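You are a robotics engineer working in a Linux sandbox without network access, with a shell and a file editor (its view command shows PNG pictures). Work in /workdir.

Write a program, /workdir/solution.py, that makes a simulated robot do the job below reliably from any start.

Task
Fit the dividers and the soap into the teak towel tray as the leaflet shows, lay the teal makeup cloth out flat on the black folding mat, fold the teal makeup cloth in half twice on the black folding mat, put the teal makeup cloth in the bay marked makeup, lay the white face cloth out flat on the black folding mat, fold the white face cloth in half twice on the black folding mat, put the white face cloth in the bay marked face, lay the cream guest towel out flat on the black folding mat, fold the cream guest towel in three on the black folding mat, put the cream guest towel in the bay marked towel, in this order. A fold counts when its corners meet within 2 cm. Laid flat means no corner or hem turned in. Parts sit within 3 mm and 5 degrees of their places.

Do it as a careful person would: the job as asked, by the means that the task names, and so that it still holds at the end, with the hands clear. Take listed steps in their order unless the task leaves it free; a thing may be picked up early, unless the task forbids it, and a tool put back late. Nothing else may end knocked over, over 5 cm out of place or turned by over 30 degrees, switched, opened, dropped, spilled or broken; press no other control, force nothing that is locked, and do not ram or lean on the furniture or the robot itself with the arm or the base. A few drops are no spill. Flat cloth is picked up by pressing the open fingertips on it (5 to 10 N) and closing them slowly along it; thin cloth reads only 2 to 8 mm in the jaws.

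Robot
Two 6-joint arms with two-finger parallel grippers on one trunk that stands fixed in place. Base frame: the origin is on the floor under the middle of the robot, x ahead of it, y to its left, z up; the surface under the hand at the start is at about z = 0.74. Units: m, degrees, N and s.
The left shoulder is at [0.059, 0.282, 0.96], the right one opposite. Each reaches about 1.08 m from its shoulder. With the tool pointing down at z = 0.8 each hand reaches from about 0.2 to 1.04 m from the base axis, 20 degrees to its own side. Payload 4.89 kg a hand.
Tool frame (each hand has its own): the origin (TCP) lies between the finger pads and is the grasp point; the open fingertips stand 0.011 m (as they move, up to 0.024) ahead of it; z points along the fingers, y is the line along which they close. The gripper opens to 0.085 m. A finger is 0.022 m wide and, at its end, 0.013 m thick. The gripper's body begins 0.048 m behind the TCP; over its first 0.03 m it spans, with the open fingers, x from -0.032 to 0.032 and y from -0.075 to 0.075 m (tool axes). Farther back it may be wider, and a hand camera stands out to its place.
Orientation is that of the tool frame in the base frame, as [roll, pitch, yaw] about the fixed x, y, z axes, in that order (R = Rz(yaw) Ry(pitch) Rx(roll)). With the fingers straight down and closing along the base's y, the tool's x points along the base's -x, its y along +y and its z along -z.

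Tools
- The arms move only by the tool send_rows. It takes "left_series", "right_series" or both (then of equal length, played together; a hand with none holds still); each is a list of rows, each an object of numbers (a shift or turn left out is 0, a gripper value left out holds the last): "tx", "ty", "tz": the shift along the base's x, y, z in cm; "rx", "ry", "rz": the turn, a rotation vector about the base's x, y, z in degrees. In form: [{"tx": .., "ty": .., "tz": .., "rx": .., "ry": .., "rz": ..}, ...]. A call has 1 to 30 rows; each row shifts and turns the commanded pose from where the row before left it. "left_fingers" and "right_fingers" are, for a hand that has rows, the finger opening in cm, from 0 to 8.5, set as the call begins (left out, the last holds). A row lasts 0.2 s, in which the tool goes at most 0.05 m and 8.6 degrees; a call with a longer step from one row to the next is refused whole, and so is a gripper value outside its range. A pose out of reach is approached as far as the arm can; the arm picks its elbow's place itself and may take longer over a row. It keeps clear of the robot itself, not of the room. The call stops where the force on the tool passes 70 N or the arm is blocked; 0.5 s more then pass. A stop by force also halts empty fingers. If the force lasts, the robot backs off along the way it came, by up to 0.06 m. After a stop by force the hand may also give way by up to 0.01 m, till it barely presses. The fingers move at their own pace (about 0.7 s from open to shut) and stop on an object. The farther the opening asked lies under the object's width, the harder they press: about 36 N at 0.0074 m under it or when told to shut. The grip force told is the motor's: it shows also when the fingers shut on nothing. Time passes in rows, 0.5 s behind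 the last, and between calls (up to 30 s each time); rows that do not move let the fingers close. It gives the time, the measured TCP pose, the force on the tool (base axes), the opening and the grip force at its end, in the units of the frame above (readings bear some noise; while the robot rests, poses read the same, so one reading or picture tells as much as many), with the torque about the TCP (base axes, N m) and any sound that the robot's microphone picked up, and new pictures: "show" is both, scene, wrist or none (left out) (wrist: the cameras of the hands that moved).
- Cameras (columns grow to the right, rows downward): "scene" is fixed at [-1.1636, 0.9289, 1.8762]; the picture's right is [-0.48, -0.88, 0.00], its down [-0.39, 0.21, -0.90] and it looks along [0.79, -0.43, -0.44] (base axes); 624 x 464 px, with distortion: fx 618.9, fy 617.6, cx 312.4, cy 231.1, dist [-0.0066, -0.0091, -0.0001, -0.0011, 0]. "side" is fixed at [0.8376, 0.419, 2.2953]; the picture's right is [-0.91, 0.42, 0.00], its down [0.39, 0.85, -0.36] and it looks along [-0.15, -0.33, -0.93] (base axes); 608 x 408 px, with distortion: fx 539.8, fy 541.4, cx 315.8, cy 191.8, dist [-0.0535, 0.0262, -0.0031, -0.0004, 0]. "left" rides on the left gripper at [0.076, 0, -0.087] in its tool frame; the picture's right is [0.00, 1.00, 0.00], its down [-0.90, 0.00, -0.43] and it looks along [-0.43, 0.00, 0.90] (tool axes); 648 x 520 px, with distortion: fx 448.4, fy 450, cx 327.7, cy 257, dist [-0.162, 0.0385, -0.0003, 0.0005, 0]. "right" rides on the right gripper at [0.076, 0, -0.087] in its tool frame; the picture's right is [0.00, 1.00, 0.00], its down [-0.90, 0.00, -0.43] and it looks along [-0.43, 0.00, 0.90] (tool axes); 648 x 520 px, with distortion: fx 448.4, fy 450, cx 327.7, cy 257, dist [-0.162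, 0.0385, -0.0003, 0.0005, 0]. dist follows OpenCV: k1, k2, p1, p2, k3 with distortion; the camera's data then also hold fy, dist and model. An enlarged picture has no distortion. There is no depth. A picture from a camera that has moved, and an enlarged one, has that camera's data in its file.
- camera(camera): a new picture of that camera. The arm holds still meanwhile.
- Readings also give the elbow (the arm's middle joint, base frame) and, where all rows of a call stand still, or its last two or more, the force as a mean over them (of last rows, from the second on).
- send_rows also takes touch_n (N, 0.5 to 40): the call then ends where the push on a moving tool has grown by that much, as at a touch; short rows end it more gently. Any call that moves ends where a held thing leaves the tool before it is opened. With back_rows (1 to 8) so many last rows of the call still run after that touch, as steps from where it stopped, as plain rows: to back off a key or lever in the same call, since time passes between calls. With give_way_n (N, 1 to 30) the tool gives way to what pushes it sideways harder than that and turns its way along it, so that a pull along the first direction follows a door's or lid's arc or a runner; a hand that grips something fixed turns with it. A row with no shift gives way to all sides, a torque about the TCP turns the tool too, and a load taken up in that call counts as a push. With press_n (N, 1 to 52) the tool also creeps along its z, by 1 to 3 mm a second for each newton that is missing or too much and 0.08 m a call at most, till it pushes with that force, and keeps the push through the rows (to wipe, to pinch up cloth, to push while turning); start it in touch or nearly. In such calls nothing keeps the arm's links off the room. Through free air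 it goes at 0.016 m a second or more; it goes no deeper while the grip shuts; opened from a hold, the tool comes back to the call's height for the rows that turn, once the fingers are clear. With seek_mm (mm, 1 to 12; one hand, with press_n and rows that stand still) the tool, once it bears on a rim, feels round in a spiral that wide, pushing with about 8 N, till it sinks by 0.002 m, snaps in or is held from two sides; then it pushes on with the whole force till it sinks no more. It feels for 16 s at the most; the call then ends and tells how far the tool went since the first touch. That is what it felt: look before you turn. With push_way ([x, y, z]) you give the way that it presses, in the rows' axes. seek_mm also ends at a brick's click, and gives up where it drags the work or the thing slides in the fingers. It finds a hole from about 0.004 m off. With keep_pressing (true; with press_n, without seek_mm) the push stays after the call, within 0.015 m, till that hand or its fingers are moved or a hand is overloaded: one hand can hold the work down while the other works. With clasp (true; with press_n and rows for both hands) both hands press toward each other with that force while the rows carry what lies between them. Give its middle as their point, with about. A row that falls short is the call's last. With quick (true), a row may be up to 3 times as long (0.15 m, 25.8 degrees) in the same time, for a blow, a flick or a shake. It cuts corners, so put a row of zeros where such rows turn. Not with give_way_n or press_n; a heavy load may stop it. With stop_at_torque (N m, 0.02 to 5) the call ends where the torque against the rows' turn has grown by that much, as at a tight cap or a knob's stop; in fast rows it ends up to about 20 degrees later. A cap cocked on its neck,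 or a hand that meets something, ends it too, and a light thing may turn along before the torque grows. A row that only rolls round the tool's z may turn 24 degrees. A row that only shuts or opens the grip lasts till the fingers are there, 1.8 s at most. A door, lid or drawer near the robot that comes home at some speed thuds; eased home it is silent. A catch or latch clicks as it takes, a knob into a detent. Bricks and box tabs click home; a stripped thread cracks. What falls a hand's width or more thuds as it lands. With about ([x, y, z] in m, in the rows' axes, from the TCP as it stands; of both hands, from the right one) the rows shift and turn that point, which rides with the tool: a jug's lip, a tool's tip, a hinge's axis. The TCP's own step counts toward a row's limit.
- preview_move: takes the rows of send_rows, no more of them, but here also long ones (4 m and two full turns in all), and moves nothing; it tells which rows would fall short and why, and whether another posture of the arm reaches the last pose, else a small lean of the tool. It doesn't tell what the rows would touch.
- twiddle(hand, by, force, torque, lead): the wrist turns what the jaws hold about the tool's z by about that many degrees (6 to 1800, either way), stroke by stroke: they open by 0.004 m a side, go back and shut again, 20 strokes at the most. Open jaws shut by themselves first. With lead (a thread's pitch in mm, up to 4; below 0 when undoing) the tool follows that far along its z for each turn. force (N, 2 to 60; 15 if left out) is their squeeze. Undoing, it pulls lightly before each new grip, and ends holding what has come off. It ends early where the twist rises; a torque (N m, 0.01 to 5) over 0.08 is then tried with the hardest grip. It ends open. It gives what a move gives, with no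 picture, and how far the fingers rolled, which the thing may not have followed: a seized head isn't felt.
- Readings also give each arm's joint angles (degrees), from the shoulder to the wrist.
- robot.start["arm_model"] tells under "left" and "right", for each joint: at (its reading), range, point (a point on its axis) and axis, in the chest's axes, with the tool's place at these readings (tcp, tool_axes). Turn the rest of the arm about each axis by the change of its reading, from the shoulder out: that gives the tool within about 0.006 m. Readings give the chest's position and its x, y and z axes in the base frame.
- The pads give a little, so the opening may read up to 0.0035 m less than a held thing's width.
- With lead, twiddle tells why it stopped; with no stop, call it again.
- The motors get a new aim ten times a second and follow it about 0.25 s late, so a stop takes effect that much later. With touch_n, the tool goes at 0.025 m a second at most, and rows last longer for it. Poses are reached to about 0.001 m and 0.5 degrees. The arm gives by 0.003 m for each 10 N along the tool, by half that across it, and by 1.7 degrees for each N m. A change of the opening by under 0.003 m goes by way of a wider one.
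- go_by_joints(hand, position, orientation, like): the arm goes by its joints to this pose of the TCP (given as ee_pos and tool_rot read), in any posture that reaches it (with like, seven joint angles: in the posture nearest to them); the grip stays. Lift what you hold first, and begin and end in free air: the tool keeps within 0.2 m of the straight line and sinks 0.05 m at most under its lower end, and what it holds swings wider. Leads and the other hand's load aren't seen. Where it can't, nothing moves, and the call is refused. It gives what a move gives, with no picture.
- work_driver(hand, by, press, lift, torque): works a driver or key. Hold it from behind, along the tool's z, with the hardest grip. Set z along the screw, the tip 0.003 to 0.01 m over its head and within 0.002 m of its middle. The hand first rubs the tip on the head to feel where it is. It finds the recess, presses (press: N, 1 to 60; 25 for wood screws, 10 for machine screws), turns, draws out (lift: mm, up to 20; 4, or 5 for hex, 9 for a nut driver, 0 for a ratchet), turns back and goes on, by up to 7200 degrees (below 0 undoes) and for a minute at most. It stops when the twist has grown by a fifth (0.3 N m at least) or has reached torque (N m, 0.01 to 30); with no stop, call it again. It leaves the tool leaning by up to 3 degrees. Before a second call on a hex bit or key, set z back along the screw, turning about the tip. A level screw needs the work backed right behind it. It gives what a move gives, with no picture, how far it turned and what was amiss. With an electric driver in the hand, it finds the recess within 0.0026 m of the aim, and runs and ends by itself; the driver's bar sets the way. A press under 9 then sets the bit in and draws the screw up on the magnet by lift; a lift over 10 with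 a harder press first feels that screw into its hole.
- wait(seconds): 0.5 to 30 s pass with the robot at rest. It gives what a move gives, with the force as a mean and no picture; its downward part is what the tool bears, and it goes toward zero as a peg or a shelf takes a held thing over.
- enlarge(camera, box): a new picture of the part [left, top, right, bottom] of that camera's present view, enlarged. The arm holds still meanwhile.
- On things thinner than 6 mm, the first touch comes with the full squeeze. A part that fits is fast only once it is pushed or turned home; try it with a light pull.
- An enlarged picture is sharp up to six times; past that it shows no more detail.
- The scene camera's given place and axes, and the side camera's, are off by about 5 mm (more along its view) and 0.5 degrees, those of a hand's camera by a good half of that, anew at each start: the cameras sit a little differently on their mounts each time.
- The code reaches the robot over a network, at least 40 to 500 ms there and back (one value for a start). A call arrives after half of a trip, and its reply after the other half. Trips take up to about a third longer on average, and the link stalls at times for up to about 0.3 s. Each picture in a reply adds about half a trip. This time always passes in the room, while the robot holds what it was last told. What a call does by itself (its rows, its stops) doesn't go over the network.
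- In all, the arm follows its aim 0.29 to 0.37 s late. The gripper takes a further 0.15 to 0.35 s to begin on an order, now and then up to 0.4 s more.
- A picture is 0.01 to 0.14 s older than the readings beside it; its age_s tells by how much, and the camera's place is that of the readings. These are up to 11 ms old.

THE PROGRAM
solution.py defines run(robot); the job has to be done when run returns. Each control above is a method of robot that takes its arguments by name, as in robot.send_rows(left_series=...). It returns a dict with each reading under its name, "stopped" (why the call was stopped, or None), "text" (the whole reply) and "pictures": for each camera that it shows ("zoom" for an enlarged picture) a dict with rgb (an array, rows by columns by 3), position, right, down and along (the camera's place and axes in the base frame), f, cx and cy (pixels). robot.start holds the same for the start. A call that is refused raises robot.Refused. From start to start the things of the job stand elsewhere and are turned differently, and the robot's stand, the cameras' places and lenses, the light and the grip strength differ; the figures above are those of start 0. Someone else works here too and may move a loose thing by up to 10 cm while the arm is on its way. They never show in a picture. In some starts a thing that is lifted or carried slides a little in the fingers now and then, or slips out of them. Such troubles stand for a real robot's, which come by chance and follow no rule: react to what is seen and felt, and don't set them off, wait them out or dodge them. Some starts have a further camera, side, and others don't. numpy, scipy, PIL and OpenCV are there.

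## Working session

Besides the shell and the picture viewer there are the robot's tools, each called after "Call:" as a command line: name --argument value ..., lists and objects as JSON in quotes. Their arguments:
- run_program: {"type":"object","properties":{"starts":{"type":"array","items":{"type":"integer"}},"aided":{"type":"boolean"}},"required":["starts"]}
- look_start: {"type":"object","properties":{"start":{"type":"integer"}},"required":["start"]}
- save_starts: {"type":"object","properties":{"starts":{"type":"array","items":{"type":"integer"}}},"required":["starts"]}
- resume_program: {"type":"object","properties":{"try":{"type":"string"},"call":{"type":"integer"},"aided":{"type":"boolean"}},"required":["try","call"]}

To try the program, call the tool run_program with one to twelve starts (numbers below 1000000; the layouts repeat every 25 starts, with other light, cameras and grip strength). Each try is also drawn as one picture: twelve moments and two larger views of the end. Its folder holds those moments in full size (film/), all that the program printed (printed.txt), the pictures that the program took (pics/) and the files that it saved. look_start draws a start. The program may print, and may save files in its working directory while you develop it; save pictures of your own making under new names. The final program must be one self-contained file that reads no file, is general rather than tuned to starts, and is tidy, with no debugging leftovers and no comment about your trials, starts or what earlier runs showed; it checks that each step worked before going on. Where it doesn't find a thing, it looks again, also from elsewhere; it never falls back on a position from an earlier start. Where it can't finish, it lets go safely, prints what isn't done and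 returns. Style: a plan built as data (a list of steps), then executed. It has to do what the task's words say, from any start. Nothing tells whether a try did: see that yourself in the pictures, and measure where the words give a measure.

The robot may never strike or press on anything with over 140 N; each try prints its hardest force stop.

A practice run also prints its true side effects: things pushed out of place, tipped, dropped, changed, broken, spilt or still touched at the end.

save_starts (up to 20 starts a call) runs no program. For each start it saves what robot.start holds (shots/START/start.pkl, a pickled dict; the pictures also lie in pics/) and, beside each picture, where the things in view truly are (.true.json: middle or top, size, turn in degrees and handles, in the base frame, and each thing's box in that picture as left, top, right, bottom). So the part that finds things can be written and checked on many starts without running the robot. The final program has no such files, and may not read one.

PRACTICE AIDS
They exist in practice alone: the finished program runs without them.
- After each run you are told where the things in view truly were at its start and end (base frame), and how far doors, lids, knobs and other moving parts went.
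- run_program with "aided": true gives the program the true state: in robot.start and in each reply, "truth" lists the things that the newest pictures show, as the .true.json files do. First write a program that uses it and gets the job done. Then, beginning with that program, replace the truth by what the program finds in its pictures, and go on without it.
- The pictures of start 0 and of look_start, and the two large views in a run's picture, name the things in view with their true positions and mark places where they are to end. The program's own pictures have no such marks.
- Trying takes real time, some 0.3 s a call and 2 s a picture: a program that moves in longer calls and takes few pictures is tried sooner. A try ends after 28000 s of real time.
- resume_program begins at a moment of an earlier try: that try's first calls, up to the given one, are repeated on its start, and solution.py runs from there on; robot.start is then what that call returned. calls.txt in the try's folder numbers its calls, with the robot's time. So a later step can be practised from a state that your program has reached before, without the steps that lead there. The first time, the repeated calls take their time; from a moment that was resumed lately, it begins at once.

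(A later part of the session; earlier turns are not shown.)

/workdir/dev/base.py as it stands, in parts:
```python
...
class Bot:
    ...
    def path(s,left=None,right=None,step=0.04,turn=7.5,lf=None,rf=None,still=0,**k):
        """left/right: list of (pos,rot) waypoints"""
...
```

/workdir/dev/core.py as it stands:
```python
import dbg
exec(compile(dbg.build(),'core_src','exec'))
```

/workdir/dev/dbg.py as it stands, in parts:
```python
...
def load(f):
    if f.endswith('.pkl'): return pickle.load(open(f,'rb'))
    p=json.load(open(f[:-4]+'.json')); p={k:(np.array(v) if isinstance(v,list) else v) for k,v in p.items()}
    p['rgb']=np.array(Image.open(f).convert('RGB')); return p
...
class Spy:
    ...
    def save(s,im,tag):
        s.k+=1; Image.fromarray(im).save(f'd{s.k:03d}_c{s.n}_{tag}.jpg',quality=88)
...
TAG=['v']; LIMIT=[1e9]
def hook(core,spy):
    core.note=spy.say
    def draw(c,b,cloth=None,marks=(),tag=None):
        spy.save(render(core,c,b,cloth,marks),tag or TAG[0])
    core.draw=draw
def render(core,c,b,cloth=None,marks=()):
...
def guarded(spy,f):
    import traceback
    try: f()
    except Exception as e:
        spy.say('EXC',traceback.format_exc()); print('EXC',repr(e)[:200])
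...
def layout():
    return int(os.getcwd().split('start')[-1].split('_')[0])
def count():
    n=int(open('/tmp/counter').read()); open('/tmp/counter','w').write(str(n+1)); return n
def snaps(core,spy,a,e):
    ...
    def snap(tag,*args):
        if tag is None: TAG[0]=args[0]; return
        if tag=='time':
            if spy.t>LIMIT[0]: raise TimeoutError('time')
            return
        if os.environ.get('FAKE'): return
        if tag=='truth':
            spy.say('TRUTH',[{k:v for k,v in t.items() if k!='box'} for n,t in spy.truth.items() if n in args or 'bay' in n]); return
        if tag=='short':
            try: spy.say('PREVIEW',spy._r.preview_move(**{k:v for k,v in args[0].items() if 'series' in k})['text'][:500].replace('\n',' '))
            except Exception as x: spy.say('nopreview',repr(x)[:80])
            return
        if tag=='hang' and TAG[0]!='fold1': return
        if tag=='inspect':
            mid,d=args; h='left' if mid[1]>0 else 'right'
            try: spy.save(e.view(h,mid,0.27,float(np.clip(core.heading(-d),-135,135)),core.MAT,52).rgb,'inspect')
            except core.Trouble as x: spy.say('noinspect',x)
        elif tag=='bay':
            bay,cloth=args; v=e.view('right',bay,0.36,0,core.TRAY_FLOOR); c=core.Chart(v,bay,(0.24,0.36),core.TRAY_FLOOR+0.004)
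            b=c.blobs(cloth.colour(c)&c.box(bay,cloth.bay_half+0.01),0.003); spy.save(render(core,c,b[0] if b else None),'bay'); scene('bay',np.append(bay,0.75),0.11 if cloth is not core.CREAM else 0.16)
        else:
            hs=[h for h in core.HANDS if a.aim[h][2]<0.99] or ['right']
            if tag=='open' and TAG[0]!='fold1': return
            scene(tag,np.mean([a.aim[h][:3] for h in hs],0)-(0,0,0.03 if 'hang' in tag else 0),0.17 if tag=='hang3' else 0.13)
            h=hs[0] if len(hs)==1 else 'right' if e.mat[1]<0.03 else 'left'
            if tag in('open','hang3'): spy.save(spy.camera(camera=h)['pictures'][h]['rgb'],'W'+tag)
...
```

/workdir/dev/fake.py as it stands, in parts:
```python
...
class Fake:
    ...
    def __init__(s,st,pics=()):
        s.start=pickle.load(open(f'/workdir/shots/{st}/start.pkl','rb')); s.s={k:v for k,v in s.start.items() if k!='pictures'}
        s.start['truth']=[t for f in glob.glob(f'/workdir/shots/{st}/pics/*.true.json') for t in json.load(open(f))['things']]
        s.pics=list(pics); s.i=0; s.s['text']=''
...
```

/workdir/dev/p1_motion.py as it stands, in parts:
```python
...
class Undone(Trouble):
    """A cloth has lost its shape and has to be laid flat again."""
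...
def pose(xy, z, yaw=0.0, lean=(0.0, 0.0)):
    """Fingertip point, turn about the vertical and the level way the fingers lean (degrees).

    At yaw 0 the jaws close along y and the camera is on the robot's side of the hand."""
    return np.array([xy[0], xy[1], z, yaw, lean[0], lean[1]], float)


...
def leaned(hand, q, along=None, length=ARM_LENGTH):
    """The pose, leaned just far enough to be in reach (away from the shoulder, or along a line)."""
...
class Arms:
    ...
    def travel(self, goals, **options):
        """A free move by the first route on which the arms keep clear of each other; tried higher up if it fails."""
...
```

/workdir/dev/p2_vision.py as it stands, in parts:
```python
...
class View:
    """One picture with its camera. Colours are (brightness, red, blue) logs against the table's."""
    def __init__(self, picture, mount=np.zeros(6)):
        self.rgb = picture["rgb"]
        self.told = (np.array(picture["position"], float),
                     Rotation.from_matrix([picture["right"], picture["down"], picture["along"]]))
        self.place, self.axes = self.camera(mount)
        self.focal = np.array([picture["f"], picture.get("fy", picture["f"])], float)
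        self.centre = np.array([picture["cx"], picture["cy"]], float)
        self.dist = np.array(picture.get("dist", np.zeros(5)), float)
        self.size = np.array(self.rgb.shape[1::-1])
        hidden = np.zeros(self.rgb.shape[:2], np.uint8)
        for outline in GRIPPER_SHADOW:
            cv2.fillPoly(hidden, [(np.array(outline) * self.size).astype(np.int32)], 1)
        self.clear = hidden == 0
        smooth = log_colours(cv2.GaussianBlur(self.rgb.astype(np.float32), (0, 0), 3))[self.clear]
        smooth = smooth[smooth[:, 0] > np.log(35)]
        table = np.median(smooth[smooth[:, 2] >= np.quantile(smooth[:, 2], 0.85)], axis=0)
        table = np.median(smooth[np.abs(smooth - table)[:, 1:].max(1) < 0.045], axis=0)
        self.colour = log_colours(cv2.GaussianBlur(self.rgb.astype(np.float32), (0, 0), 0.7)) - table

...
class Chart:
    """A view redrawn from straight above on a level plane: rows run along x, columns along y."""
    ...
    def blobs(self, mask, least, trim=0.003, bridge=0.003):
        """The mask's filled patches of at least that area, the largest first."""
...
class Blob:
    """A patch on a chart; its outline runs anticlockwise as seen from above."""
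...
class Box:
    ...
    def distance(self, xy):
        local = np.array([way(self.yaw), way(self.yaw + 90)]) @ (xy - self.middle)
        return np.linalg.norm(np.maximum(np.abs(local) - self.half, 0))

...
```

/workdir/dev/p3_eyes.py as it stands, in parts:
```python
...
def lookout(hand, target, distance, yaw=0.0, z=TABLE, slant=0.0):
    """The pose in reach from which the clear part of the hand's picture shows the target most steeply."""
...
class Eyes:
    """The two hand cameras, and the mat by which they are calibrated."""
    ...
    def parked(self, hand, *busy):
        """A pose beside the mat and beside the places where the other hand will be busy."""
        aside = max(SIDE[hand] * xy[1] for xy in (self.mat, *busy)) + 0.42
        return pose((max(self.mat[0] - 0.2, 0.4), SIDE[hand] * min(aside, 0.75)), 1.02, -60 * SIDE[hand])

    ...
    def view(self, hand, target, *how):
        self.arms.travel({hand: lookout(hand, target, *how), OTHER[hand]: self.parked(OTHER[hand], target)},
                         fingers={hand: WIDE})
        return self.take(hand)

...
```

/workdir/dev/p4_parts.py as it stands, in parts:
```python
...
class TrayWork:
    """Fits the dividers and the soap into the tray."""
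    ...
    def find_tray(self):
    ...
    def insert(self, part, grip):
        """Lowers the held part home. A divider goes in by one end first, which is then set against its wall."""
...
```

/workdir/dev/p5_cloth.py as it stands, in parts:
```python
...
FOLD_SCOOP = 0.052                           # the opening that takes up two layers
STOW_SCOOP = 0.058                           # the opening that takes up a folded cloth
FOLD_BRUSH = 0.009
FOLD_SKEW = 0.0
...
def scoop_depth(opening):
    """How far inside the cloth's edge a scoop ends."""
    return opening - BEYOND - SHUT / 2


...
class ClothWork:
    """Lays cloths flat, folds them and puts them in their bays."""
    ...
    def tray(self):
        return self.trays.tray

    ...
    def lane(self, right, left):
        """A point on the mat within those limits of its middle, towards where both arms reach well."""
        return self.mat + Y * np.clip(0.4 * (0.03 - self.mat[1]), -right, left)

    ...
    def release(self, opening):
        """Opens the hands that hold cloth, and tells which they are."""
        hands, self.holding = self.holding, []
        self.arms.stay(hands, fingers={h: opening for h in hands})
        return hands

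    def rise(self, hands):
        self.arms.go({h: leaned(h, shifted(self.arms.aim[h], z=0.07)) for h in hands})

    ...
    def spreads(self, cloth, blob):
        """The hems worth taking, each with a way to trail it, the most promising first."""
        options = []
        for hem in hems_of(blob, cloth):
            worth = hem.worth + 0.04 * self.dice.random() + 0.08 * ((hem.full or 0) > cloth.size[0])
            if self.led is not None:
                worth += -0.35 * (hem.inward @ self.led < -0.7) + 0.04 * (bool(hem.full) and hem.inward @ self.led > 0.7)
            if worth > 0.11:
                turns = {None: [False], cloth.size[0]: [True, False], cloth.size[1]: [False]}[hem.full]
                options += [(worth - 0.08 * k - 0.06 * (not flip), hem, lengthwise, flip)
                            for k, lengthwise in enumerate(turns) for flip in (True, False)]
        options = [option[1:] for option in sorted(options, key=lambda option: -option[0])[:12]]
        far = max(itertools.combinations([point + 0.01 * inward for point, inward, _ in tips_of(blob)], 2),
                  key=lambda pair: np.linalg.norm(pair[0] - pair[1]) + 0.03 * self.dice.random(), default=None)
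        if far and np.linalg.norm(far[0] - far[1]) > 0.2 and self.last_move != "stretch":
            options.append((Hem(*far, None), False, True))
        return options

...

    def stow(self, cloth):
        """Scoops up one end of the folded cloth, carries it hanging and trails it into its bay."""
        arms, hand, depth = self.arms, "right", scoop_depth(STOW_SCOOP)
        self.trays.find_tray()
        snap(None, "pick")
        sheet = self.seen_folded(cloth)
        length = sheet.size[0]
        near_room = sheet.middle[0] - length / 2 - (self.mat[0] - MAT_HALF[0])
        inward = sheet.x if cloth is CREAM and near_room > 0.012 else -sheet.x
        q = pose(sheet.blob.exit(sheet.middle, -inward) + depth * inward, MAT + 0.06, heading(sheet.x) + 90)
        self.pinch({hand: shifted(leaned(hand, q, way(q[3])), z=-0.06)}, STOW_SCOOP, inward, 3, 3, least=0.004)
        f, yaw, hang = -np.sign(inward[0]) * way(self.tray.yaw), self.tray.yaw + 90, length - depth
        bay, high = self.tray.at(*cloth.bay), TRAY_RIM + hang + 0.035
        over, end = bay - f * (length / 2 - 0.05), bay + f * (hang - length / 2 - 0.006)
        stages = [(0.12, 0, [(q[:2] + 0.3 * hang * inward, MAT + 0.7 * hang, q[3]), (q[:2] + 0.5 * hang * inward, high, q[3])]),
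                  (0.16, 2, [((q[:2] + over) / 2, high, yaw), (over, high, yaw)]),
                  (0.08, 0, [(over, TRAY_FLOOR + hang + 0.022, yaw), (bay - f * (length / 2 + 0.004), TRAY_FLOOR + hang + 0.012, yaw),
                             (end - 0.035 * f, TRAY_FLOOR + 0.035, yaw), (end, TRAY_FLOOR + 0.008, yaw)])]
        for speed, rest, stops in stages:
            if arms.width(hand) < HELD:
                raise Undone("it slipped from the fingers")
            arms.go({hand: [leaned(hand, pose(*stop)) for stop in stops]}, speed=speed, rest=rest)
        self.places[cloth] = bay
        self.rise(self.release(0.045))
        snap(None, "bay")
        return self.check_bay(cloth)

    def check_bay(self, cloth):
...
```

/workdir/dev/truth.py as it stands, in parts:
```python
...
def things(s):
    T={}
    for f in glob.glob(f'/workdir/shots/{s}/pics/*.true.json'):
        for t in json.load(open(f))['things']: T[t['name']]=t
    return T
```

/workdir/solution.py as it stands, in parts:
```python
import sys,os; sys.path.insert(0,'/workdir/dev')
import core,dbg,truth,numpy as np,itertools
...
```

```bash
cd /workdir; python - <<'EOF'
def sub(f,a,b):
    s=open(f).read(); assert s.count(a)==1,(f,a,s.count(a)); open(f,'w').write(s.replace(a,b))
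f='dev/p5_cloth.py'
sub(f,'''                turns = {None: [False], cloth.size[0]: [True, False], cloth.size[1]: [False]}[hem.full]
''','''                turns = (True, False) if hem.full and hem.full < cloth.size[1] else (False,)
''')
sub(f,'''    def stow(self, cloth):
        """Scoops up one end of the folded cloth, carries it hanging and trails it into its bay."""
        arms, hand, depth = self.arms, "right", scoop_depth(STOW_SCOOP)
        self.trays.find_tray()
''','''    def stow(self, cloth):
        self.trays.find_tray()
        if self.tray.distance(self.places[cloth]) > 0:
            self.carry_to_bay(cloth)
        return self.check_bay(cloth)

    def carry_to_bay(self, cloth):
        """Scoops up one end of the folded cloth, carries it hanging and trails it into its bay."""
        arms, hand, depth = self.arms, "right", scoop_depth(STOW_SCOOP)
''')
sub(f,'''            arms.go({hand: [leaned(hand, pose(*stop)) for stop in stops]}, speed=speed, rest=rest)
        self.places[cloth] = bay
        self.rise(self.release(0.045))
        snap(None, "bay")
        return self.check_bay(cloth)
''','''            arms.go({hand: [leaned(hand, pose(*stop)) for stop in stops]}, speed=speed, rest=rest)
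            self.places[cloth] = stops[-1][0]
        self.rise(self.release(0.045))
        snap(None, "bay")
''')
EOF
cat > dev/driver.txt <<'EOF'
import sys,os; sys.path.insert(0,'/workdir/dev')
import core,dbg,numpy as np,traceback
STARTS=[0,1,2,3,4,6,7,9,11,14,15,19]
VAR=[dict(FOLD_SCOOP=0.052,FOLD_BRUSH=0.009,FOLD_SKEW=0.0),
     dict(FOLD_SCOOP=0.044,FOLD_BRUSH=0.009,FOLD_SKEW=0.0),
     dict(FOLD_SCOOP=0.052,FOLD_BRUSH=0.007,FOLD_SKEW=0.0025),
     dict(FOLD_SCOOP=0.046,FOLD_BRUSH=0.006,FOLD_SKEW=0.0025)]
def run(robot):
    spy=dbg.Spy(robot); dbg.hook(core,spy); n=dbg.layout(); k=[STARTS.index(n) if n in STARTS else n]
    core.TIME_LIMIT=1650; S={}
    def say(*a): print(*a); spy.say('P',*a)
    core.print=say
    def scene(tag,p,half=0.14):
        c=spy.start['pictures']['scene']; d=np.asarray(p)-c['position']; z=d@c['along']
        u,v=c['cx']+c['f']*(d@c['right'])/z,c['cy']+c['f']*(d@c['down'])/z; r=max(c['f']*half/z,20); H,W=c['rgb'].shape[:2]
        box=[int(max(0,u-r)),int(max(0,v-r*0.8)),int(min(W,u+r)),int(min(H,v+r*0.8))]
        try: spy.save(spy.enlarge(camera='scene',box=box)['pictures']['zoom']['rgb'],'Z'+tag)
        except Exception as x: spy.say('nozoom',repr(x)[:80])
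    def snap(tag,*args):
        if tag is None: dbg.TAG[0]=args[0]; return
        if tag=='begin': S['a'],S['e'],S['t'],S['c']=args; return
        if tag=='failed':
            if not isinstance(args[0],core.Trouble): spy.say('EXC',traceback.format_exc())
            return
        if os.environ.get('FAKE'): return
        if tag=='short':
            try: spy.say('PREVIEW',spy._r.preview_move(**{k:v for k,v in args[0].items() if 'series' in k})['text'][:500].replace('\n',' '))
            except Exception as x: spy.say('nopreview',repr(x)[:80])
        if tag=='inspect' and dbg.TAG[0]!='pick':
            cloth,mid=args; e=S['e']; h=S['c'].better_hand
            scene('folded',np.append(mid,0.745),0.1 if cloth is not core.CREAM else 0.16)
            if cloth is not core.CREAM:
                try: spy.save(e.view(h,mid-(0.02,0),0.24,-40*core.SIDE[h],core.MAT,40).rgb,'inspect')
                except core.Trouble as x: spy.say('noinspect',x)
        if tag=='bay': scene('bay',np.append(args[0],0.75),0.11 if args[1] is not core.CREAM else 0.16)
    core.snap=snap
    half,lay=core.ClothWork.fold_in_half,core.ClothWork.lay_flat
    def fold(w,cloth):
        v=VAR[k[0]%len(VAR)]; k[0]+=1; core.__dict__.update(v); spy.say('VAR',v); dbg.TAG[0]='flat'; return half(w,cloth)
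    def flat(w,cloth): dbg.TAG[0]='heap'; spy.say('CLOTH',cloth.name); return lay(w,cloth)
    core.ClothWork.fold_in_half,core.ClothWork.lay_flat=fold,flat
    dbg.guarded(spy,lambda: core.run(spy))
EOF
cp dev/driver.txt solution.py
cat > /tmp/fk4.py <<'EOF'
import sys,os; sys.path[:0]=['/workdir/dev','/workdir']; os.environ['FAKE']='1'
import fake,solution,core,dbg,glob,numpy as np,truth,time
s=dbg.layout(); T=truth.things(s); m=np.array(T.get('black folding mat',{'top':[.545,.03]})['top'][:2])
def cal(e): e.mat=m
core.Eyes.calibrate=cal
def ft(t): t.tray=core.Box(m+(0.043,-0.38),0,core.TRAY_HALF,core.TABLE,core.TRAY_RIM)
core.TrayWork.find_tray=ft
core.TrayWork.fit=lambda t,p: t.find_tray()
core.Blob.deepest_edge=lambda b:0.0
rng=np.random.default_rng(s); cnt={}
def bay(w,cloth):
    if cloth.name[0]=='w' and not cnt.get('redo'): cnt['redo']=1; cnt[cloth.name]=-2; raise core.Undone('test')
    w.stowed.append(cloth)
core.ClothWork.check_bay=bay
def look(w,cloth,distance=0.5):
    k=cnt[cloth.name]=cnt.get(cloth.name,-1)+1
    t=w.mat; size=np.array(cloth.size); half=size/2; yaw=rng.normal(0,3); off=rng.normal(0,0.006,2); tag=dbg.TAG[0]; side=1 if m[1]<0.03 else -1
    if k==-1: t=w.tray.at(*cloth.bay); half=np.array([.06,.06])
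    elif k==0: t=m+{'t':(-0.04,0.33),'w':(0.17,0.39),'c':(0.27,0.13)}[cloth.name[0]]; half=np.array([0.08,0.06])
    elif k==1: half=np.array([0.07,0.1]); yaw=rng.uniform(0,90)
    elif k==2: half=np.array([0.125,0.06]); off=w.lane(0.03,0.07)-m
    elif k in(3,4): half=half*0.93; off=w.lane(0.03,0.04)-m
    elif tag=='fold1': half=np.array([0.123,0.062]); off=w.lane(0.03,0.06)-m
    elif tag in('fold2','pick','fold3'):
        half,off=(np.array([0.123,0.055]),np.array([0,side*0.108])) if cloth is core.CREAM else (np.array([0.062,0.062]),w.lane(0.03,0.06)-m-0.06*core.X)
    else: off=(w.lane(0.03,0.04)-m)*(0.3 if cloth is core.CREAM else 1); half=half-0.002; yaw/=2
    w.arms.travel({'left':core.lookout('left',t,distance),'right':w.eyes.parked('right')})
    c=core.Chart.__new__(core.Chart); c.cell=0.001; c.origin=t-(0.24,0.36); c.xy=c.origin+0.001*np.moveaxis(np.mgrid[:480,:720],0,-1); c.seen=np.ones((480,720),bool)
    b=c.blobs(c.box(t+off,half,yaw),0.004)[0]; w.places[cloth]=b.middle; return b
core.ClothWork.look=look
r=fake.Fake(s); o=r.send_rows
def sr(**k):
    x=dict(o(**k),stopped=None)
    for h in core.HANDS:
        if k.get(h+'_fingers')==0: r.s[h+'_grip_width']=x[h+'_grip_width']=0.005
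    return x
r.send_rows=sr
t0=time.time(); solution.run(r); L=open('log.txt').read(); print(s,m,'noroute',L.count('no route'),'t',r.s['time_s'],'cpu',round(time.time()-t0))
EOF
for s in 1 2 14 11 0 7; do mkdir -p /tmp/x_start$s; (cd /tmp/x_start$s; rm -f *; python /tmp/fk4.py > out.txt 2>&1 ) & done; wait; cat /tmp/x_start1/out.txt | cut -c1-170; for s in 2 14 11 0 7; do grep -v "done:" /tmp/x_start$s/out.txt | cut -c1-200; done; grep -h "# again" /tmp/x_start{1,2,14}/log.txt | cut -c1-250
```

```text
0 s, done: find the mat and calibrate the hand cameras
0 s, done: fit the long divider
0 s, done: fit the short divider
0 s, done: fit the soap
129 s, done: lay the teal makeup cloth out flat (5 moves, sides 245, 245, 245, 245 mm, corners rounded by 1, 1, 1, 1 mm, 97 % of its area)
153 s, done: fold the teal makeup cloth in half (sides 245, 123, 245, 123 mm)
179 s, done: fold the teal makeup cloth in half again (sides 123, 123, 123, 123 mm)
206 s, done: put the teal makeup cloth in its bay
334 s, done: lay the white face cloth out flat (5 moves, sides 245, 245, 245, 245 mm, corners rounded by 1, 1, 1, 1 mm, 97 % of its area)
358 s, done: fold the white face cloth in half (sides 245, 123, 245, 123 mm)
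384 s, done: fold the white face cloth in half again (sides 123, 123, 123, 123 mm)
411 s, failed: put the white face cloth in its bay: test
566 s, done: lay the white face cloth out flat (6 moves, sides 245, 245, 245, 245 mm, corners rounded by 1, 1, 1, 1 mm, 97 % of its area)
590 s, done: fold the white face cloth in half (sides 245, 123, 245, 123 mm)
616 s, done: fold the white face cloth in half again (sides 123, 123, 123, 123 mm)
643 s, done: put the white face cloth in its bay
767 s, done: lay the cream guest towel out flat (5 moves, sides 245, 320, 245, 320 mm, corners rounded by 1, 1, 1, 1 mm, 97 % of its area)
790 s, done: fold the cream guest towel in three (sides 245, 109, 245, 109 mm)
821 s, done: put the cream guest towel in its bay
823 s, done: take the hands clear
1 [0.645 0.28 ] noroute 1 t 822.8 cpu 98
426 s, failed: put the white face cloth in its bay: test
2 [ 0.645 -0.22 ] noroute 0 t 853.8 cpu 97
424 s, failed: put the white face cloth in its bay: test
14 [ 0.695 -0.17 ] noroute 1 t 849.4 cpu 92
421 s, failed: put the white face cloth in its bay: test
11 [ 0.495 -0.07 ] noroute 0 t 856.6 cpu 73
423 s, failed: put the white face cloth in its bay: test
0 [ 0.595 -0.07 ] noroute 0 t 856.4 cpu 88
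422 s, failed: put the white face cloth in its bay: test
7 [ 0.545 -0.02 ] noroute 0 t 850.2 cpu 89
# again [array([-95.657,   0.   ,   0.   ]), array([-95.657,   0.   ,   0.   ]), array([-95.657,   0.   ,   0.   ]), array([-95.657,   0.   ,   0.   ]), array([-95.657,   0.   ,   0.   ])]
# again [array([-90.996,   0.   ,   0.   ]), array([-90.996,   0.   ,   0.   ]), array([-90.996,   0.   ,   0.   ]), array([-90.996,   0.   ,   0.   ]), array([-90.996,   0.   ,   0.   ])]
# again [array([-90.496,   0.   ,   0.   ]), array([-90.496,   0.   ,   0.   ]), array([-90.496,   0.   ,   0.   ]), array([-90.496,   0.   ,   0.   ]), array([-90.496,   0.   ,   0.   ])]
# again [array([92.369,  0.   ,  0.   ]), array([92.369,  0.   ,  0.   ]), array([92.369,  0.   ,  0.   ]), array([92.369,  0.   ,  0.   ]), array([92.369,  0.   ,  0.   ])]
# again [array([87.67,  0.  ,  0.  ]), array([87.67,  0.  ,  0.  ]), array([87.67,  0.  ,  0.  ]), array([87.67,  0.  ,  0.  ]), array([87.67,  0.  ,  0.  ])]
# again [array([88.765,  0.   ,  0.   ]), array([88.765,  0.   ,  0.   ]), array([88.765,  0.   ,  0.   ]), array([88.765,  0.   ,  0.   ]), array([88.765,  0.   ,  0.   ])]
# again [array([90.497,  0.   ,  0.   ]), array([90.497,  0.   ,  0.   ]), array([90.497,  0.   ,  0.   ]), array([90.497,  0.   ,  0.   ]), array([90.497,  0.   ,  0.   ])]
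# again [array([91.267,  0.   ,  0.   ]), array([91.267,  0.   ,  0.   ]), array([91.267,  0.   ,  0.   ]), array([91.267,  0.   ,  0.   ]), array([91.267,  0.   ,  0.   ])]
# again [array([89.504,  0.   ,  0.   ]), array([89.504,  0.   ,  0.   ]), array([89.504,  0.   ,  0.   ]), array([89.504,  0.   ,  0.   ]), array([89.504,  0.   ,  0.   ])]
```

```bash
cd /workdir; cat /tmp/bay.py; cat /tmp/edge.py | head -40; ls runs/021_start*/*_bay.jpg
```

```text
import sys,re,numpy as np,glob,os
sys.path.insert(0,'/workdir/dev')
import core,dbg
from core import *
from PIL import Image,ImageDraw
items=[]
for d in sorted(glob.glob('/workdir/runs/0[12][701]_*')):
    fs=sorted(glob.glob(d+'/d*_bay.jpg'))
    if not fs: continue
    L=list(open(d+'/log.txt'))[:2500]
    pm=dbg.picmap(d)
    for f in fs:
        c=int(os.path.basename(f).split('_')[1][1:]); n=0
        for l in L:
            w=l.split()
            if w and w[0].isdigit(): n=int(w[0])
            elif l.startswith('# CLOTH'): cur=w[2]
            elif l.startswith('# tray'): tr=[float(x) for x in re.findall(r'-?[\d.]+(?:e-?\d+)?',l)[1:4]]
            if n==c: break
        if c in pm: items.append((pm[c],d[-11:].replace('start','s')+f' c{c}',cur,tr))
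import pickle; pickle.dump(items,open('/tmp/bays.pkl','wb')); print(len(items))
S=300;C=6; W=Image.new('RGB',(S*C,2*S*((len(items)+C-1)//C)))
for i,(f,t,cur,tr) in enumerate(items[:18]):
    p=dbg.load(f); v=View(p); cl={'teal':TEAL,'white':WHITE,'cream':CREAM}[cur]; B=Box(tr[:2],tr[2],TRAY_HALF,0,0)
    h=0.11 if cur!='cream' else 0.17; c=Chart(v,B.at(*cl.bay),(h,h),0.752,0.001)
    inn=c.box(B.at(*cl.bay),(0.02,0.02)); wall=c.box(B.at(*cl.bay),cl.bay_half+0.01)&~c.box(B.at(*cl.bay),cl.bay_half-0.006)&c.seen
    print(t,cur,[np.median(a[inn]).round(2) for a in (c.light,c.red,c.blue)],'wood q',[np.quantile(a[wall],(0.05,0.5,0.95)).round(2).tolist() for a in (c.light,c.red,c.blue)])
    g=c.light.astype(np.float32); s=1.2
    xx,yy,xy=(ndimage.gaussian_filter(g,s,order=o) for o in ((2,0),(0,2),(1,1))); r=((xx+yy)/2+np.hypot((xx-yy)/2,xy))*s*s
    im=Image.fromarray(dbg.chart_rgb(c)).resize((S,S),Image.LANCZOS); ImageDraw.Draw(im).text((3,3),t,fill=(255,255,0)); W.paste(im,(i%C*S,2*(i//C)*S))
    R=np.stack([np.clip(r/0.03*255,0,255),255*(r>0.02),90*cl.colour(c)],-1).astype(np.uint8); W.paste(Image.fromarray(R).resize((S,S)),(i%C*S,(2*(i//C)+1)*S))
W.save('/workdir/v/a.png'); print(W.size)
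import sys,re,numpy as np,glob,os
sys.path.insert(0,'/workdir/dev')
import core,dbg
from core import *
from PIL import Image,ImageDraw
items=[]
for d in sorted(glob.glob('/workdir/runs/0[12][701]_*')):
    if not re.search('017|020|021',d): continue
    pm=dbg.picmap(d) if not re.search('021_start(3|15)$',d) else None
    if pm is None: continue
    for l in list(open(d+'/log.txt'))[:1500]:
        w=l.split()
        if w and w[0].isdigit(): n=int(w[0])
        elif l.startswith('# CLOTH'): cur=w[2]
        elif l.startswith(('# TWICE','# THREE')) and n in pm: items.append((pm[n],d[-11:].replace('start','s')+f' c{n}',cur))
print(len(items))
S=300;C=6; W=Image.new('RGB',(S*C,2*S*((len(items)+C-1)//C)))
def ridge(c,b,margin):
    m=ndimage.distance_transform_edt(b.mask)*c.cell>margin
    g=c.light.astype(np.float32); s=0.0012/c.cell
    xx,yy,xy=(ndimage.gaussian_filter(g,s,order=o) for o in ((2,0),(0,2),(1,1)))
    r=((xx+yy)/2+np.hypot((xx-yy)/2,xy))*s*s
    return r,m
for i,(f,t,cur) in enumerate(items[:24]):
    p=dbg.load(f); v=View(p); d=p['along']; mid=(p['position']+d*(0.745-p['position'][2])/d[2])[:2]
    c=Chart(v,mid,(0.24,0.3),0.748); cl={'teal':TEAL,'white':WHITE,'cream':CREAM}[cur]
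    b=c.blobs(cl.colour(c),0.005)[0]; h=0.09 if cur!='cream' else 0.14
    c=Chart(v,b.middle,(h,h),0.748,0.001); b=c.blobs(cl.colour(c),0.005)[0]
    r,m=ridge(c,b,0.016)
    im=Image.fromarray(dbg.chart_rgb(c)).resize((S,S),Image.LANCZOS); ImageDraw.Draw(im).text((3,3),t+f' d={p["position"][2]-0.745:.2f}',fill=(255,255,0)); W.paste(im,(i%C*S,2*(i//C)*S))
    R=np.clip(r/0.02*255,0,255).astype(np.uint8); R=np.stack([R,R,np.where(m,R,80).astype(np.uint8)],-1)
    im=Image.fromarray(R).resize((S,S)); ImageDraw.Draw(im).text((3,3),f'max {r[m].max()*1000:.0f} n>8 {(r[m]>0.008).sum()} n>12 {(r[m]>0.012).sum()} noise {1000*np.median(np.abs(r[m])):.1f}',fill=(255,0,255)); W.paste(im,(i%C*S,(2*(i//C)+1)*S))
W.save('/workdir/v/a.png'); print(W.size)
runs/021_start1/d028_c322_bay.jpg
runs/021_start14/d027_c383_bay.jpg
runs/021_start19/d026_c308_bay.jpg
runs/021_start3/d032_c358_bay.jpg
```

```bash
cd /workdir; cat > /tmp/bay2.py <<'EOF'
import sys,pickle,numpy as np,types
sys.path.insert(0,'/workdir/dev')
import core,dbg
from core import *
from PIL import Image,ImageDraw
items=pickle.load(open('/tmp/bays.pkl','rb'))
S=260; W=Image.new('RGB',(S*6,S*((len(items)+5)//6)))
for i,(f,t,cur,tr) in enumerate(items):
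    v=View(dbg.load(f)); cl={'teal':TEAL,'white':WHITE,'cream':CREAM}[cur]; B=Box(tr[:2],tr[2],TRAY_HALF,0,0)
    e=types.SimpleNamespace(mat=B.middle-(0.043,-0.38),view=lambda *a:v); w=ClothWork(None,e,types.SimpleNamespace(tray=B))
    core.note=lambda *a: print('   ',*[np.round(x,3) if not isinstance(x,str) else x for x in a])
    def draw(c,b,cloth):
        im=Image.fromarray(dbg.render(core,c,b)).crop((360-170,240-170,360+170,240+170)).resize((S,S)); ImageDraw.Draw(im).text((3,3),t,fill=(255,255,0)); W.paste(im,(i%6*S,i//6*S))
    core.draw=draw
    try: print(t,cur,w.check_bay(cl))
    except Trouble as x: print(t,cur,'FAIL',x)
W.save('/workdir/v/a.png')
EOF
python /tmp/bay2.py
```

```text
    BAY [236.484 110.885 225.062  93.801] [12.894  4.321  7.608 13.753] [11.123  5.814 16.251  4.245] 0.046 [ 1.545 -1.604]
020_s19 c393 cream sides 236, 111, 225, 94 mm
    BAY [243.665 104.547 257.737 105.221] [ 5.854  0.8   15.836  1.388] [11.117  1.37  21.511  2.126] 0.052 [  0.969 -10.097]
/020_s9 c227 cream sides 244, 105, 258, 105 mm
    BAY [252.609 104.121 247.47  116.383] [14.013  2.631  3.873  0.919] [17.824  5.514  6.452  3.07 ] 0.038 [11.391 -6.16 ]
/021_s1 c322 cream sides 253, 104, 247, 116 mm
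    BAY [235.521 109.309 244.079 102.384] [ 3.894 10.17   4.125  1.046] [2.163 0.742 3.086 4.327] 0.0 [16.069 -7.418]
021_s14 c383 cream sides 236, 109, 244, 102 mm
    BAY [253.713 104.988 247.094 105.352] [14.77   0.     1.579  1.056] [6.309 2.374 5.331 0.603] 0.053 [-0.804  1.421]
021_s19 c308 cream sides 254, 105, 247, 105 mm
    BAY [232.418 111.526 238.978 107.437] [3.384 6.96  7.814 1.019] [ 4.703  0.939 11.461  5.308] 0.03 [14.967  1.8  ]
/021_s3 c358 cream sides 232, 112, 239, 107 mm
```

View /workdir/v/a.png

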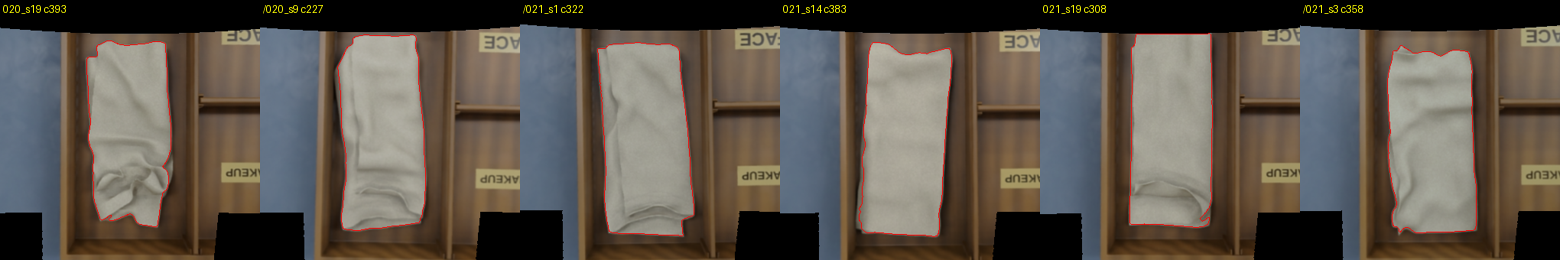

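Call:
run_program --starts '[0,1,2,3,4,6,7,9,11,14,15,19]' --aided true

```text
start 0: the program ran to its end; ended at 1657 s after 766 calls; force stops 1, the hardest at 79 N; side effects: none; picture: runs/022_start0/film.png
truly, at the start (base frame, m): long divider middle [0.901, -0.446, 0.767], turned -89.0 degrees; short divider middle [0.868, -0.424, 0.767], turned -89.0 degrees; green bath soap middle [0.828, -0.15, 0.755], turned 159.0 degrees; teal makeup cloth middle [0.508, 0.282, 0.755]; black folding mat top [0.595, -0.07, 0.743], turned -90.0 degrees; bay marked makeup top [0.729, -0.374, 0.746], turned -90.0 degrees; white face cloth middle [0.751, 0.317, 0.758]; bay marked face top [0.547, -0.374, 0.746], turned -90.0 degrees; cream guest towel middle [0.825, 0.059, 0.76]; bay marked towel top [0.669, -0.532, 0.746], turned -90.0 degrees; teak towel tray middle [0.638, -0.45, 0.766], turned -90.0 degrees; slotted beech block middle [0.885, -0.367, 0.75], turned -89.0 degrees; slotted beech block middle [0.887, -0.482, 0.75], turned -89.0 degrees
truly, at the end (base frame, m): long divider middle [0.638, -0.452, 0.769], turned 180.0 degrees; short divider middle [0.639, -0.373, 0.769], turned -90.0 degrees; green bath soap middle [0.487, -0.545, 0.761], turned 90.0 degrees; teal makeup cloth middle [0.651, -0.054, 0.758]; black folding mat top [0.595, -0.07, 0.743], turned -90.0 degrees; bay marked makeup top [0.729, -0.373, 0.746], turned -90.0 degrees; white face cloth middle [0.751, 0.317, 0.758]; bay marked face top [0.547, -0.373, 0.746], turned -90.0 degrees; cream guest towel middle [0.549, -0.106, 0.762]; bay marked towel top [0.669, -0.531, 0.746], turned -90.0 degrees; teak towel tray middle [0.638, -0.449, 0.766], turned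 -90.0 degrees; slotted beech block middle [0.886, -0.367, 0.75], turned -89.0 degrees
(left hand): the held thing left the tool; the commanded pose is now the measured one
   stopped in row 7 (left hand): the force on the tool passed its limit at 79 N (the readings are from after the stop); the commanded pose is now the measured one
   stopped in row 8 (left hand): the held thing left the tool; the commanded pose is now the measured one
   stopped in row 8 (left hand): the held thing left the tool; the commanded pose is now the measured one
   stopped in row 10 (left hand): the held thing left the tool; the commanded pose is now the measured one
   stopped in row 20 (left hand): the held thing left the tool; the commanded pose is now the measured one
   stopped in row 5 (left hand): the held thing left the tool; the commanded pose is now the measured one
   stopped in row 5 (left hand): the held thing left the tool; the commanded pose is now the measured one
   stopped in row 6 (left hand): the held thing left the tool; the commanded pose is now the measured one
1404 s, failed: lay the teal makeup cloth out flat: it won't lie flat
   stopped in row 4 (left hand): the held thing left the tool; the commanded pose is now the measured one
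   stopped in row 4 (left hand): the held thing left the tool; the commanded pose is now the measured one
   stopped in row 4 (right hand): the held thing left the tool; the commanded pose is now the measured one
   stopped in row 9 (right hand): the held thing left the tool; the commanded pose is now the measured one
   stopped in row 4 (left hand): the held thing left the tool; the commanded pose is now the measured one
   stopped in row 5 (left hand): the held thing left the tool; the commanded pose is now the measured one
   stopped in row 12 (left hand): the held thing left the tool; the commanded pose is now the measured one
   stopped in row 11 (left hand): the held thing left the tool; the commanded pose is now the measured one
   stopped in row 6 (left hand): the held thing left the tool; the commanded pose is now the measured one
Stopping: the job has taken too long
Not done: lay the teal makeup cloth out flat; fold the teal makeup cloth in half; fold the teal makeup cloth in half again; put the teal makeup cloth in its bay; lay the white face cloth out flat; fold the white face cloth in half; fold the white face cloth in half again; put the white face cloth in its bay; lay the cream guest towel out flat; fold the cream guest towel in three; put the cream guest towel in its bay; take the hands clear

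start 1: the program ran to its end; ended at 1657 s after 752 calls; force stops 0; side effects: none; picture: runs/022_start1/film.png
truly, at the start (base frame, m): long divider middle [0.947, -0.036, 0.767], turned -84.0 degrees; short divider middle [0.912, -0.017, 0.767], turned -84.0 degrees; green bath soap middle [0.877, 0.241, 0.755], turned 9.0 degrees; teal makeup cloth middle [0.594, 0.628, 0.759]; black folding mat top [0.645, 0.28, 0.743], turned -90.0 degrees; white face cloth middle [0.841, 0.695, 0.757]; cream guest towel middle [0.88, 0.415, 0.762]; bay marked towel top [0.719, -0.182, 0.746], turned -90.0 degrees
truly, at the end (base frame, m): long divider middle [0.687, -0.106, 0.769], turned -180.0 degrees; short divider middle [0.686, -0.026, 0.769], turned -89.0 degrees; green bath soap middle [0.538, -0.201, 0.761], turned -89.0 degrees; teal makeup cloth middle [0.774, -0.025, 0.755]; black folding mat top [0.645, 0.28, 0.743], turned -90.0 degrees; bay marked makeup top [0.777, -0.026, 0.746], turned -90.0 degrees; white face cloth middle [0.641, 0.247, 0.745]; bay marked face top [0.595, -0.027, 0.746], turned -90.0 degrees; cream guest towel middle [0.88, 0.414, 0.761]; bay marked towel top [0.719, -0.184, 0.746], turned -90.0 degrees; teak towel tray middle [0.687, -0.102, 0.766], turned -90.0 degrees
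23 s, done: find the mat and calibrate the hand cameras
69 s, failed: fit the long divider: the long divider did not go down
112 s, failed: fit the long divider: the long divider did not go down
167 s, done: fit the long divider
214 s, done: fit the short divider
275 s, done: fit the soap
502 s, done: lay the teal makeup cloth out flat (8 moves, sides 246, 247, 243, 241 mm, corners rounded by 0, 9, 3, 2 mm, 96 % of its area)
534 s, done: fold the teal makeup cloth in half (sides 249, 126, 247, 123 mm)
570 s, failed: fold the teal makeup cloth in half again: folded, its sides are 119, 124, 142, 131 mm and its layers 36 mm apart
794 s, done: lay the teal makeup cloth out flat (7 moves, sides 240, 249, 242, 242 mm, corners rounded by 2, 5, 4, 2 mm, 95 % of its area)
830 s, done: fold the teal makeup cloth in half (sides 240, 126, 247, 124 mm)
859 s, done: fold the teal makeup cloth in half again (sides 130, 125, 114, 125 mm)
900 s, failed: put the teal makeup cloth in its bay: in its bay, its sides are 103, 118, 114, 124 mm
1113 s, done: lay the teal makeup cloth out flat (7 moves, sides 244, 238, 242, 248 mm, corners rounded by 3, 2, 1, 4 mm, 95 % of its area)
1149 s, done: fold the teal makeup cloth in half (sides 242, 117, 247, 118 mm)
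1179 s, failed: fold the teal makeup cloth in half again: folded, its sides are 127, 123, 130, 126 mm and its layers 53 mm apart
1354 s, done: lay the teal makeup cloth out flat (6 moves, sides 244, 239, 247, 247 mm, corners rounded by 2, 3, 3, 3 mm, 96 % of its area)
1390 s, done: fold the teal makeup cloth in half (sides 245, 118, 251, 124 mm)
1421 s, done: fold the teal makeup cloth in half again (sides 125, 123, 129, 130 mm)
1472 s, done: put the teal makeup cloth in its bay (sides 117, 112, 117, 126 mm)
1652 s, done: lay the white face cloth out flat (6 moves, sides 246, 248, 246, 243 mm, corners rounded by 2, 10, 4, 0 mm, 97 % of its area)
Stopping: the job has taken too long
Not done: fold the white face cloth in half; fold the white face cloth in half again; put the white face cloth in its bay; lay the cream guest towel out flat; fold the cream guest towel in three; put the cream guest towel in its bay; take the hands clear

start 2: the program ran to its end; ended at 1684 s after 738 calls; force stops 0; side effects: none; picture: runs/022_start2/film.png
truly, at the start (base frame, m): long divider middle [0.968, -0.569, 0.767], turned -79.0 degrees; short divider middle [0.932, -0.554, 0.767], turned -79.0 degrees; green bath soap middle [0.867, -0.261, 0.755], turned -63.0 degrees; teal makeup cloth middle [0.553, 0.125, 0.761]; black folding mat top [0.645, -0.22, 0.743], turned -90.0 degrees; bay marked makeup top [0.779, -0.524, 0.746], turned -90.0 degrees; white face cloth middle [0.806, 0.23, 0.758]; bay marked face top [0.597, -0.524, 0.746], turned -90.0 degrees; cream guest towel middle [0.932, -0.119, 0.759]; bay marked towel top [0.719, -0.682, 0.746], turned -90.0 degrees; teak towel tray middle [0.688, -0.6, 0.766], turned -90.0 degrees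; slotted beech block middle [0.938, -0.494, 0.75], turned -79.0 degrees
truly, at the end (base frame, m): long divider middle [0.688, -0.602, 0.769], turned 180.0 degrees; short divider middle [0.688, -0.523, 0.769], turned -90.0 degrees; green bath soap middle [0.538, -0.694, 0.761], turned -90.0 degrees; teal makeup cloth middle [0.769, -0.524, 0.756]; black folding mat top [0.645, -0.22, 0.743], turned -90.0 degrees; white face cloth middle [0.574, -0.524, 0.758]; bay marked face top [0.597, -0.523, 0.746], turned -90.0 degrees; cream guest towel middle [0.651, -0.195, 0.745]; bay marked towel top [0.718, -0.681, 0.746], turned -90.0 degrees; teak towel tray middle [0.687, -0.599, 0.766], turned -90.0 degrees
32 s, done: find the mat and calibrate the hand cameras
86 s, done: fit the long divider
134 s, done: fit the short divider
156 s, failed: fit the soap: the soap is not between the fingers
211 s, done: fit the soap
429 s, done: lay the teal makeup cloth out flat (7 moves, sides 245, 249, 247, 244 mm, corners rounded by 5, 2, 4, 1 mm, 98 % of its area)
469 s, done: fold the teal makeup cloth in half (sides 248, 124, 251, 125 mm)
501 s, done: fold the teal makeup cloth in half again (sides 131, 121, 131, 130 mm)
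541 s, done: put the teal makeup cloth in its bay (sides 112, 117, 120, 125 mm)
809 s, done: lay the white face cloth out flat (8 moves, sides 245, 247, 245, 247 mm, corners rounded by 6, 6, 1, 0 mm, 97 % of its area)
846 s, done: fold the white face cloth in half (sides 249, 127, 249, 121 mm)
880 s, failed: fold the white face cloth in half again: folded, its sides are 128, 120, 140, 128 mm and its layers 8 mm apart
997 s, done: lay the white face cloth out flat (4 moves, sides 242, 250, 242, 239 mm, corners rounded by 4, 8, 1, 1 mm, 95 % of its area)
1036 s, done: fold the white face cloth in half (sides 247, 124, 246, 124 mm)
1068 s, failed: fold the white face cloth in half again: folded, its sides are 125, 125, 134, 126 mm and its layers 23 mm apart
1379 s, done: lay the white face cloth out flat (11 moves, sides 240, 247, 247, 238 mm, corners rounded by 2, 6, 2, 3 mm, 95 % of its area)
1413 s, done: fold the white face cloth in half (sides 244, 125, 248, 122 mm)
1444 s, done: fold the white face cloth in half again (sides 126, 121, 127, 126 mm)
1482 s, done: put the white face cloth in its bay (sides 106, 131, 107, 112 mm)
Stopping: the job has taken too long
Not done: lay the cream guest towel out flat; fold the cream guest towel in three; put the cream guest towel in its bay; take the hands clear

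start 3: the program ran to its end; ended at 1673 s after 676 calls; force stops 0; side effects: none; picture: runs/022_start3/film.png
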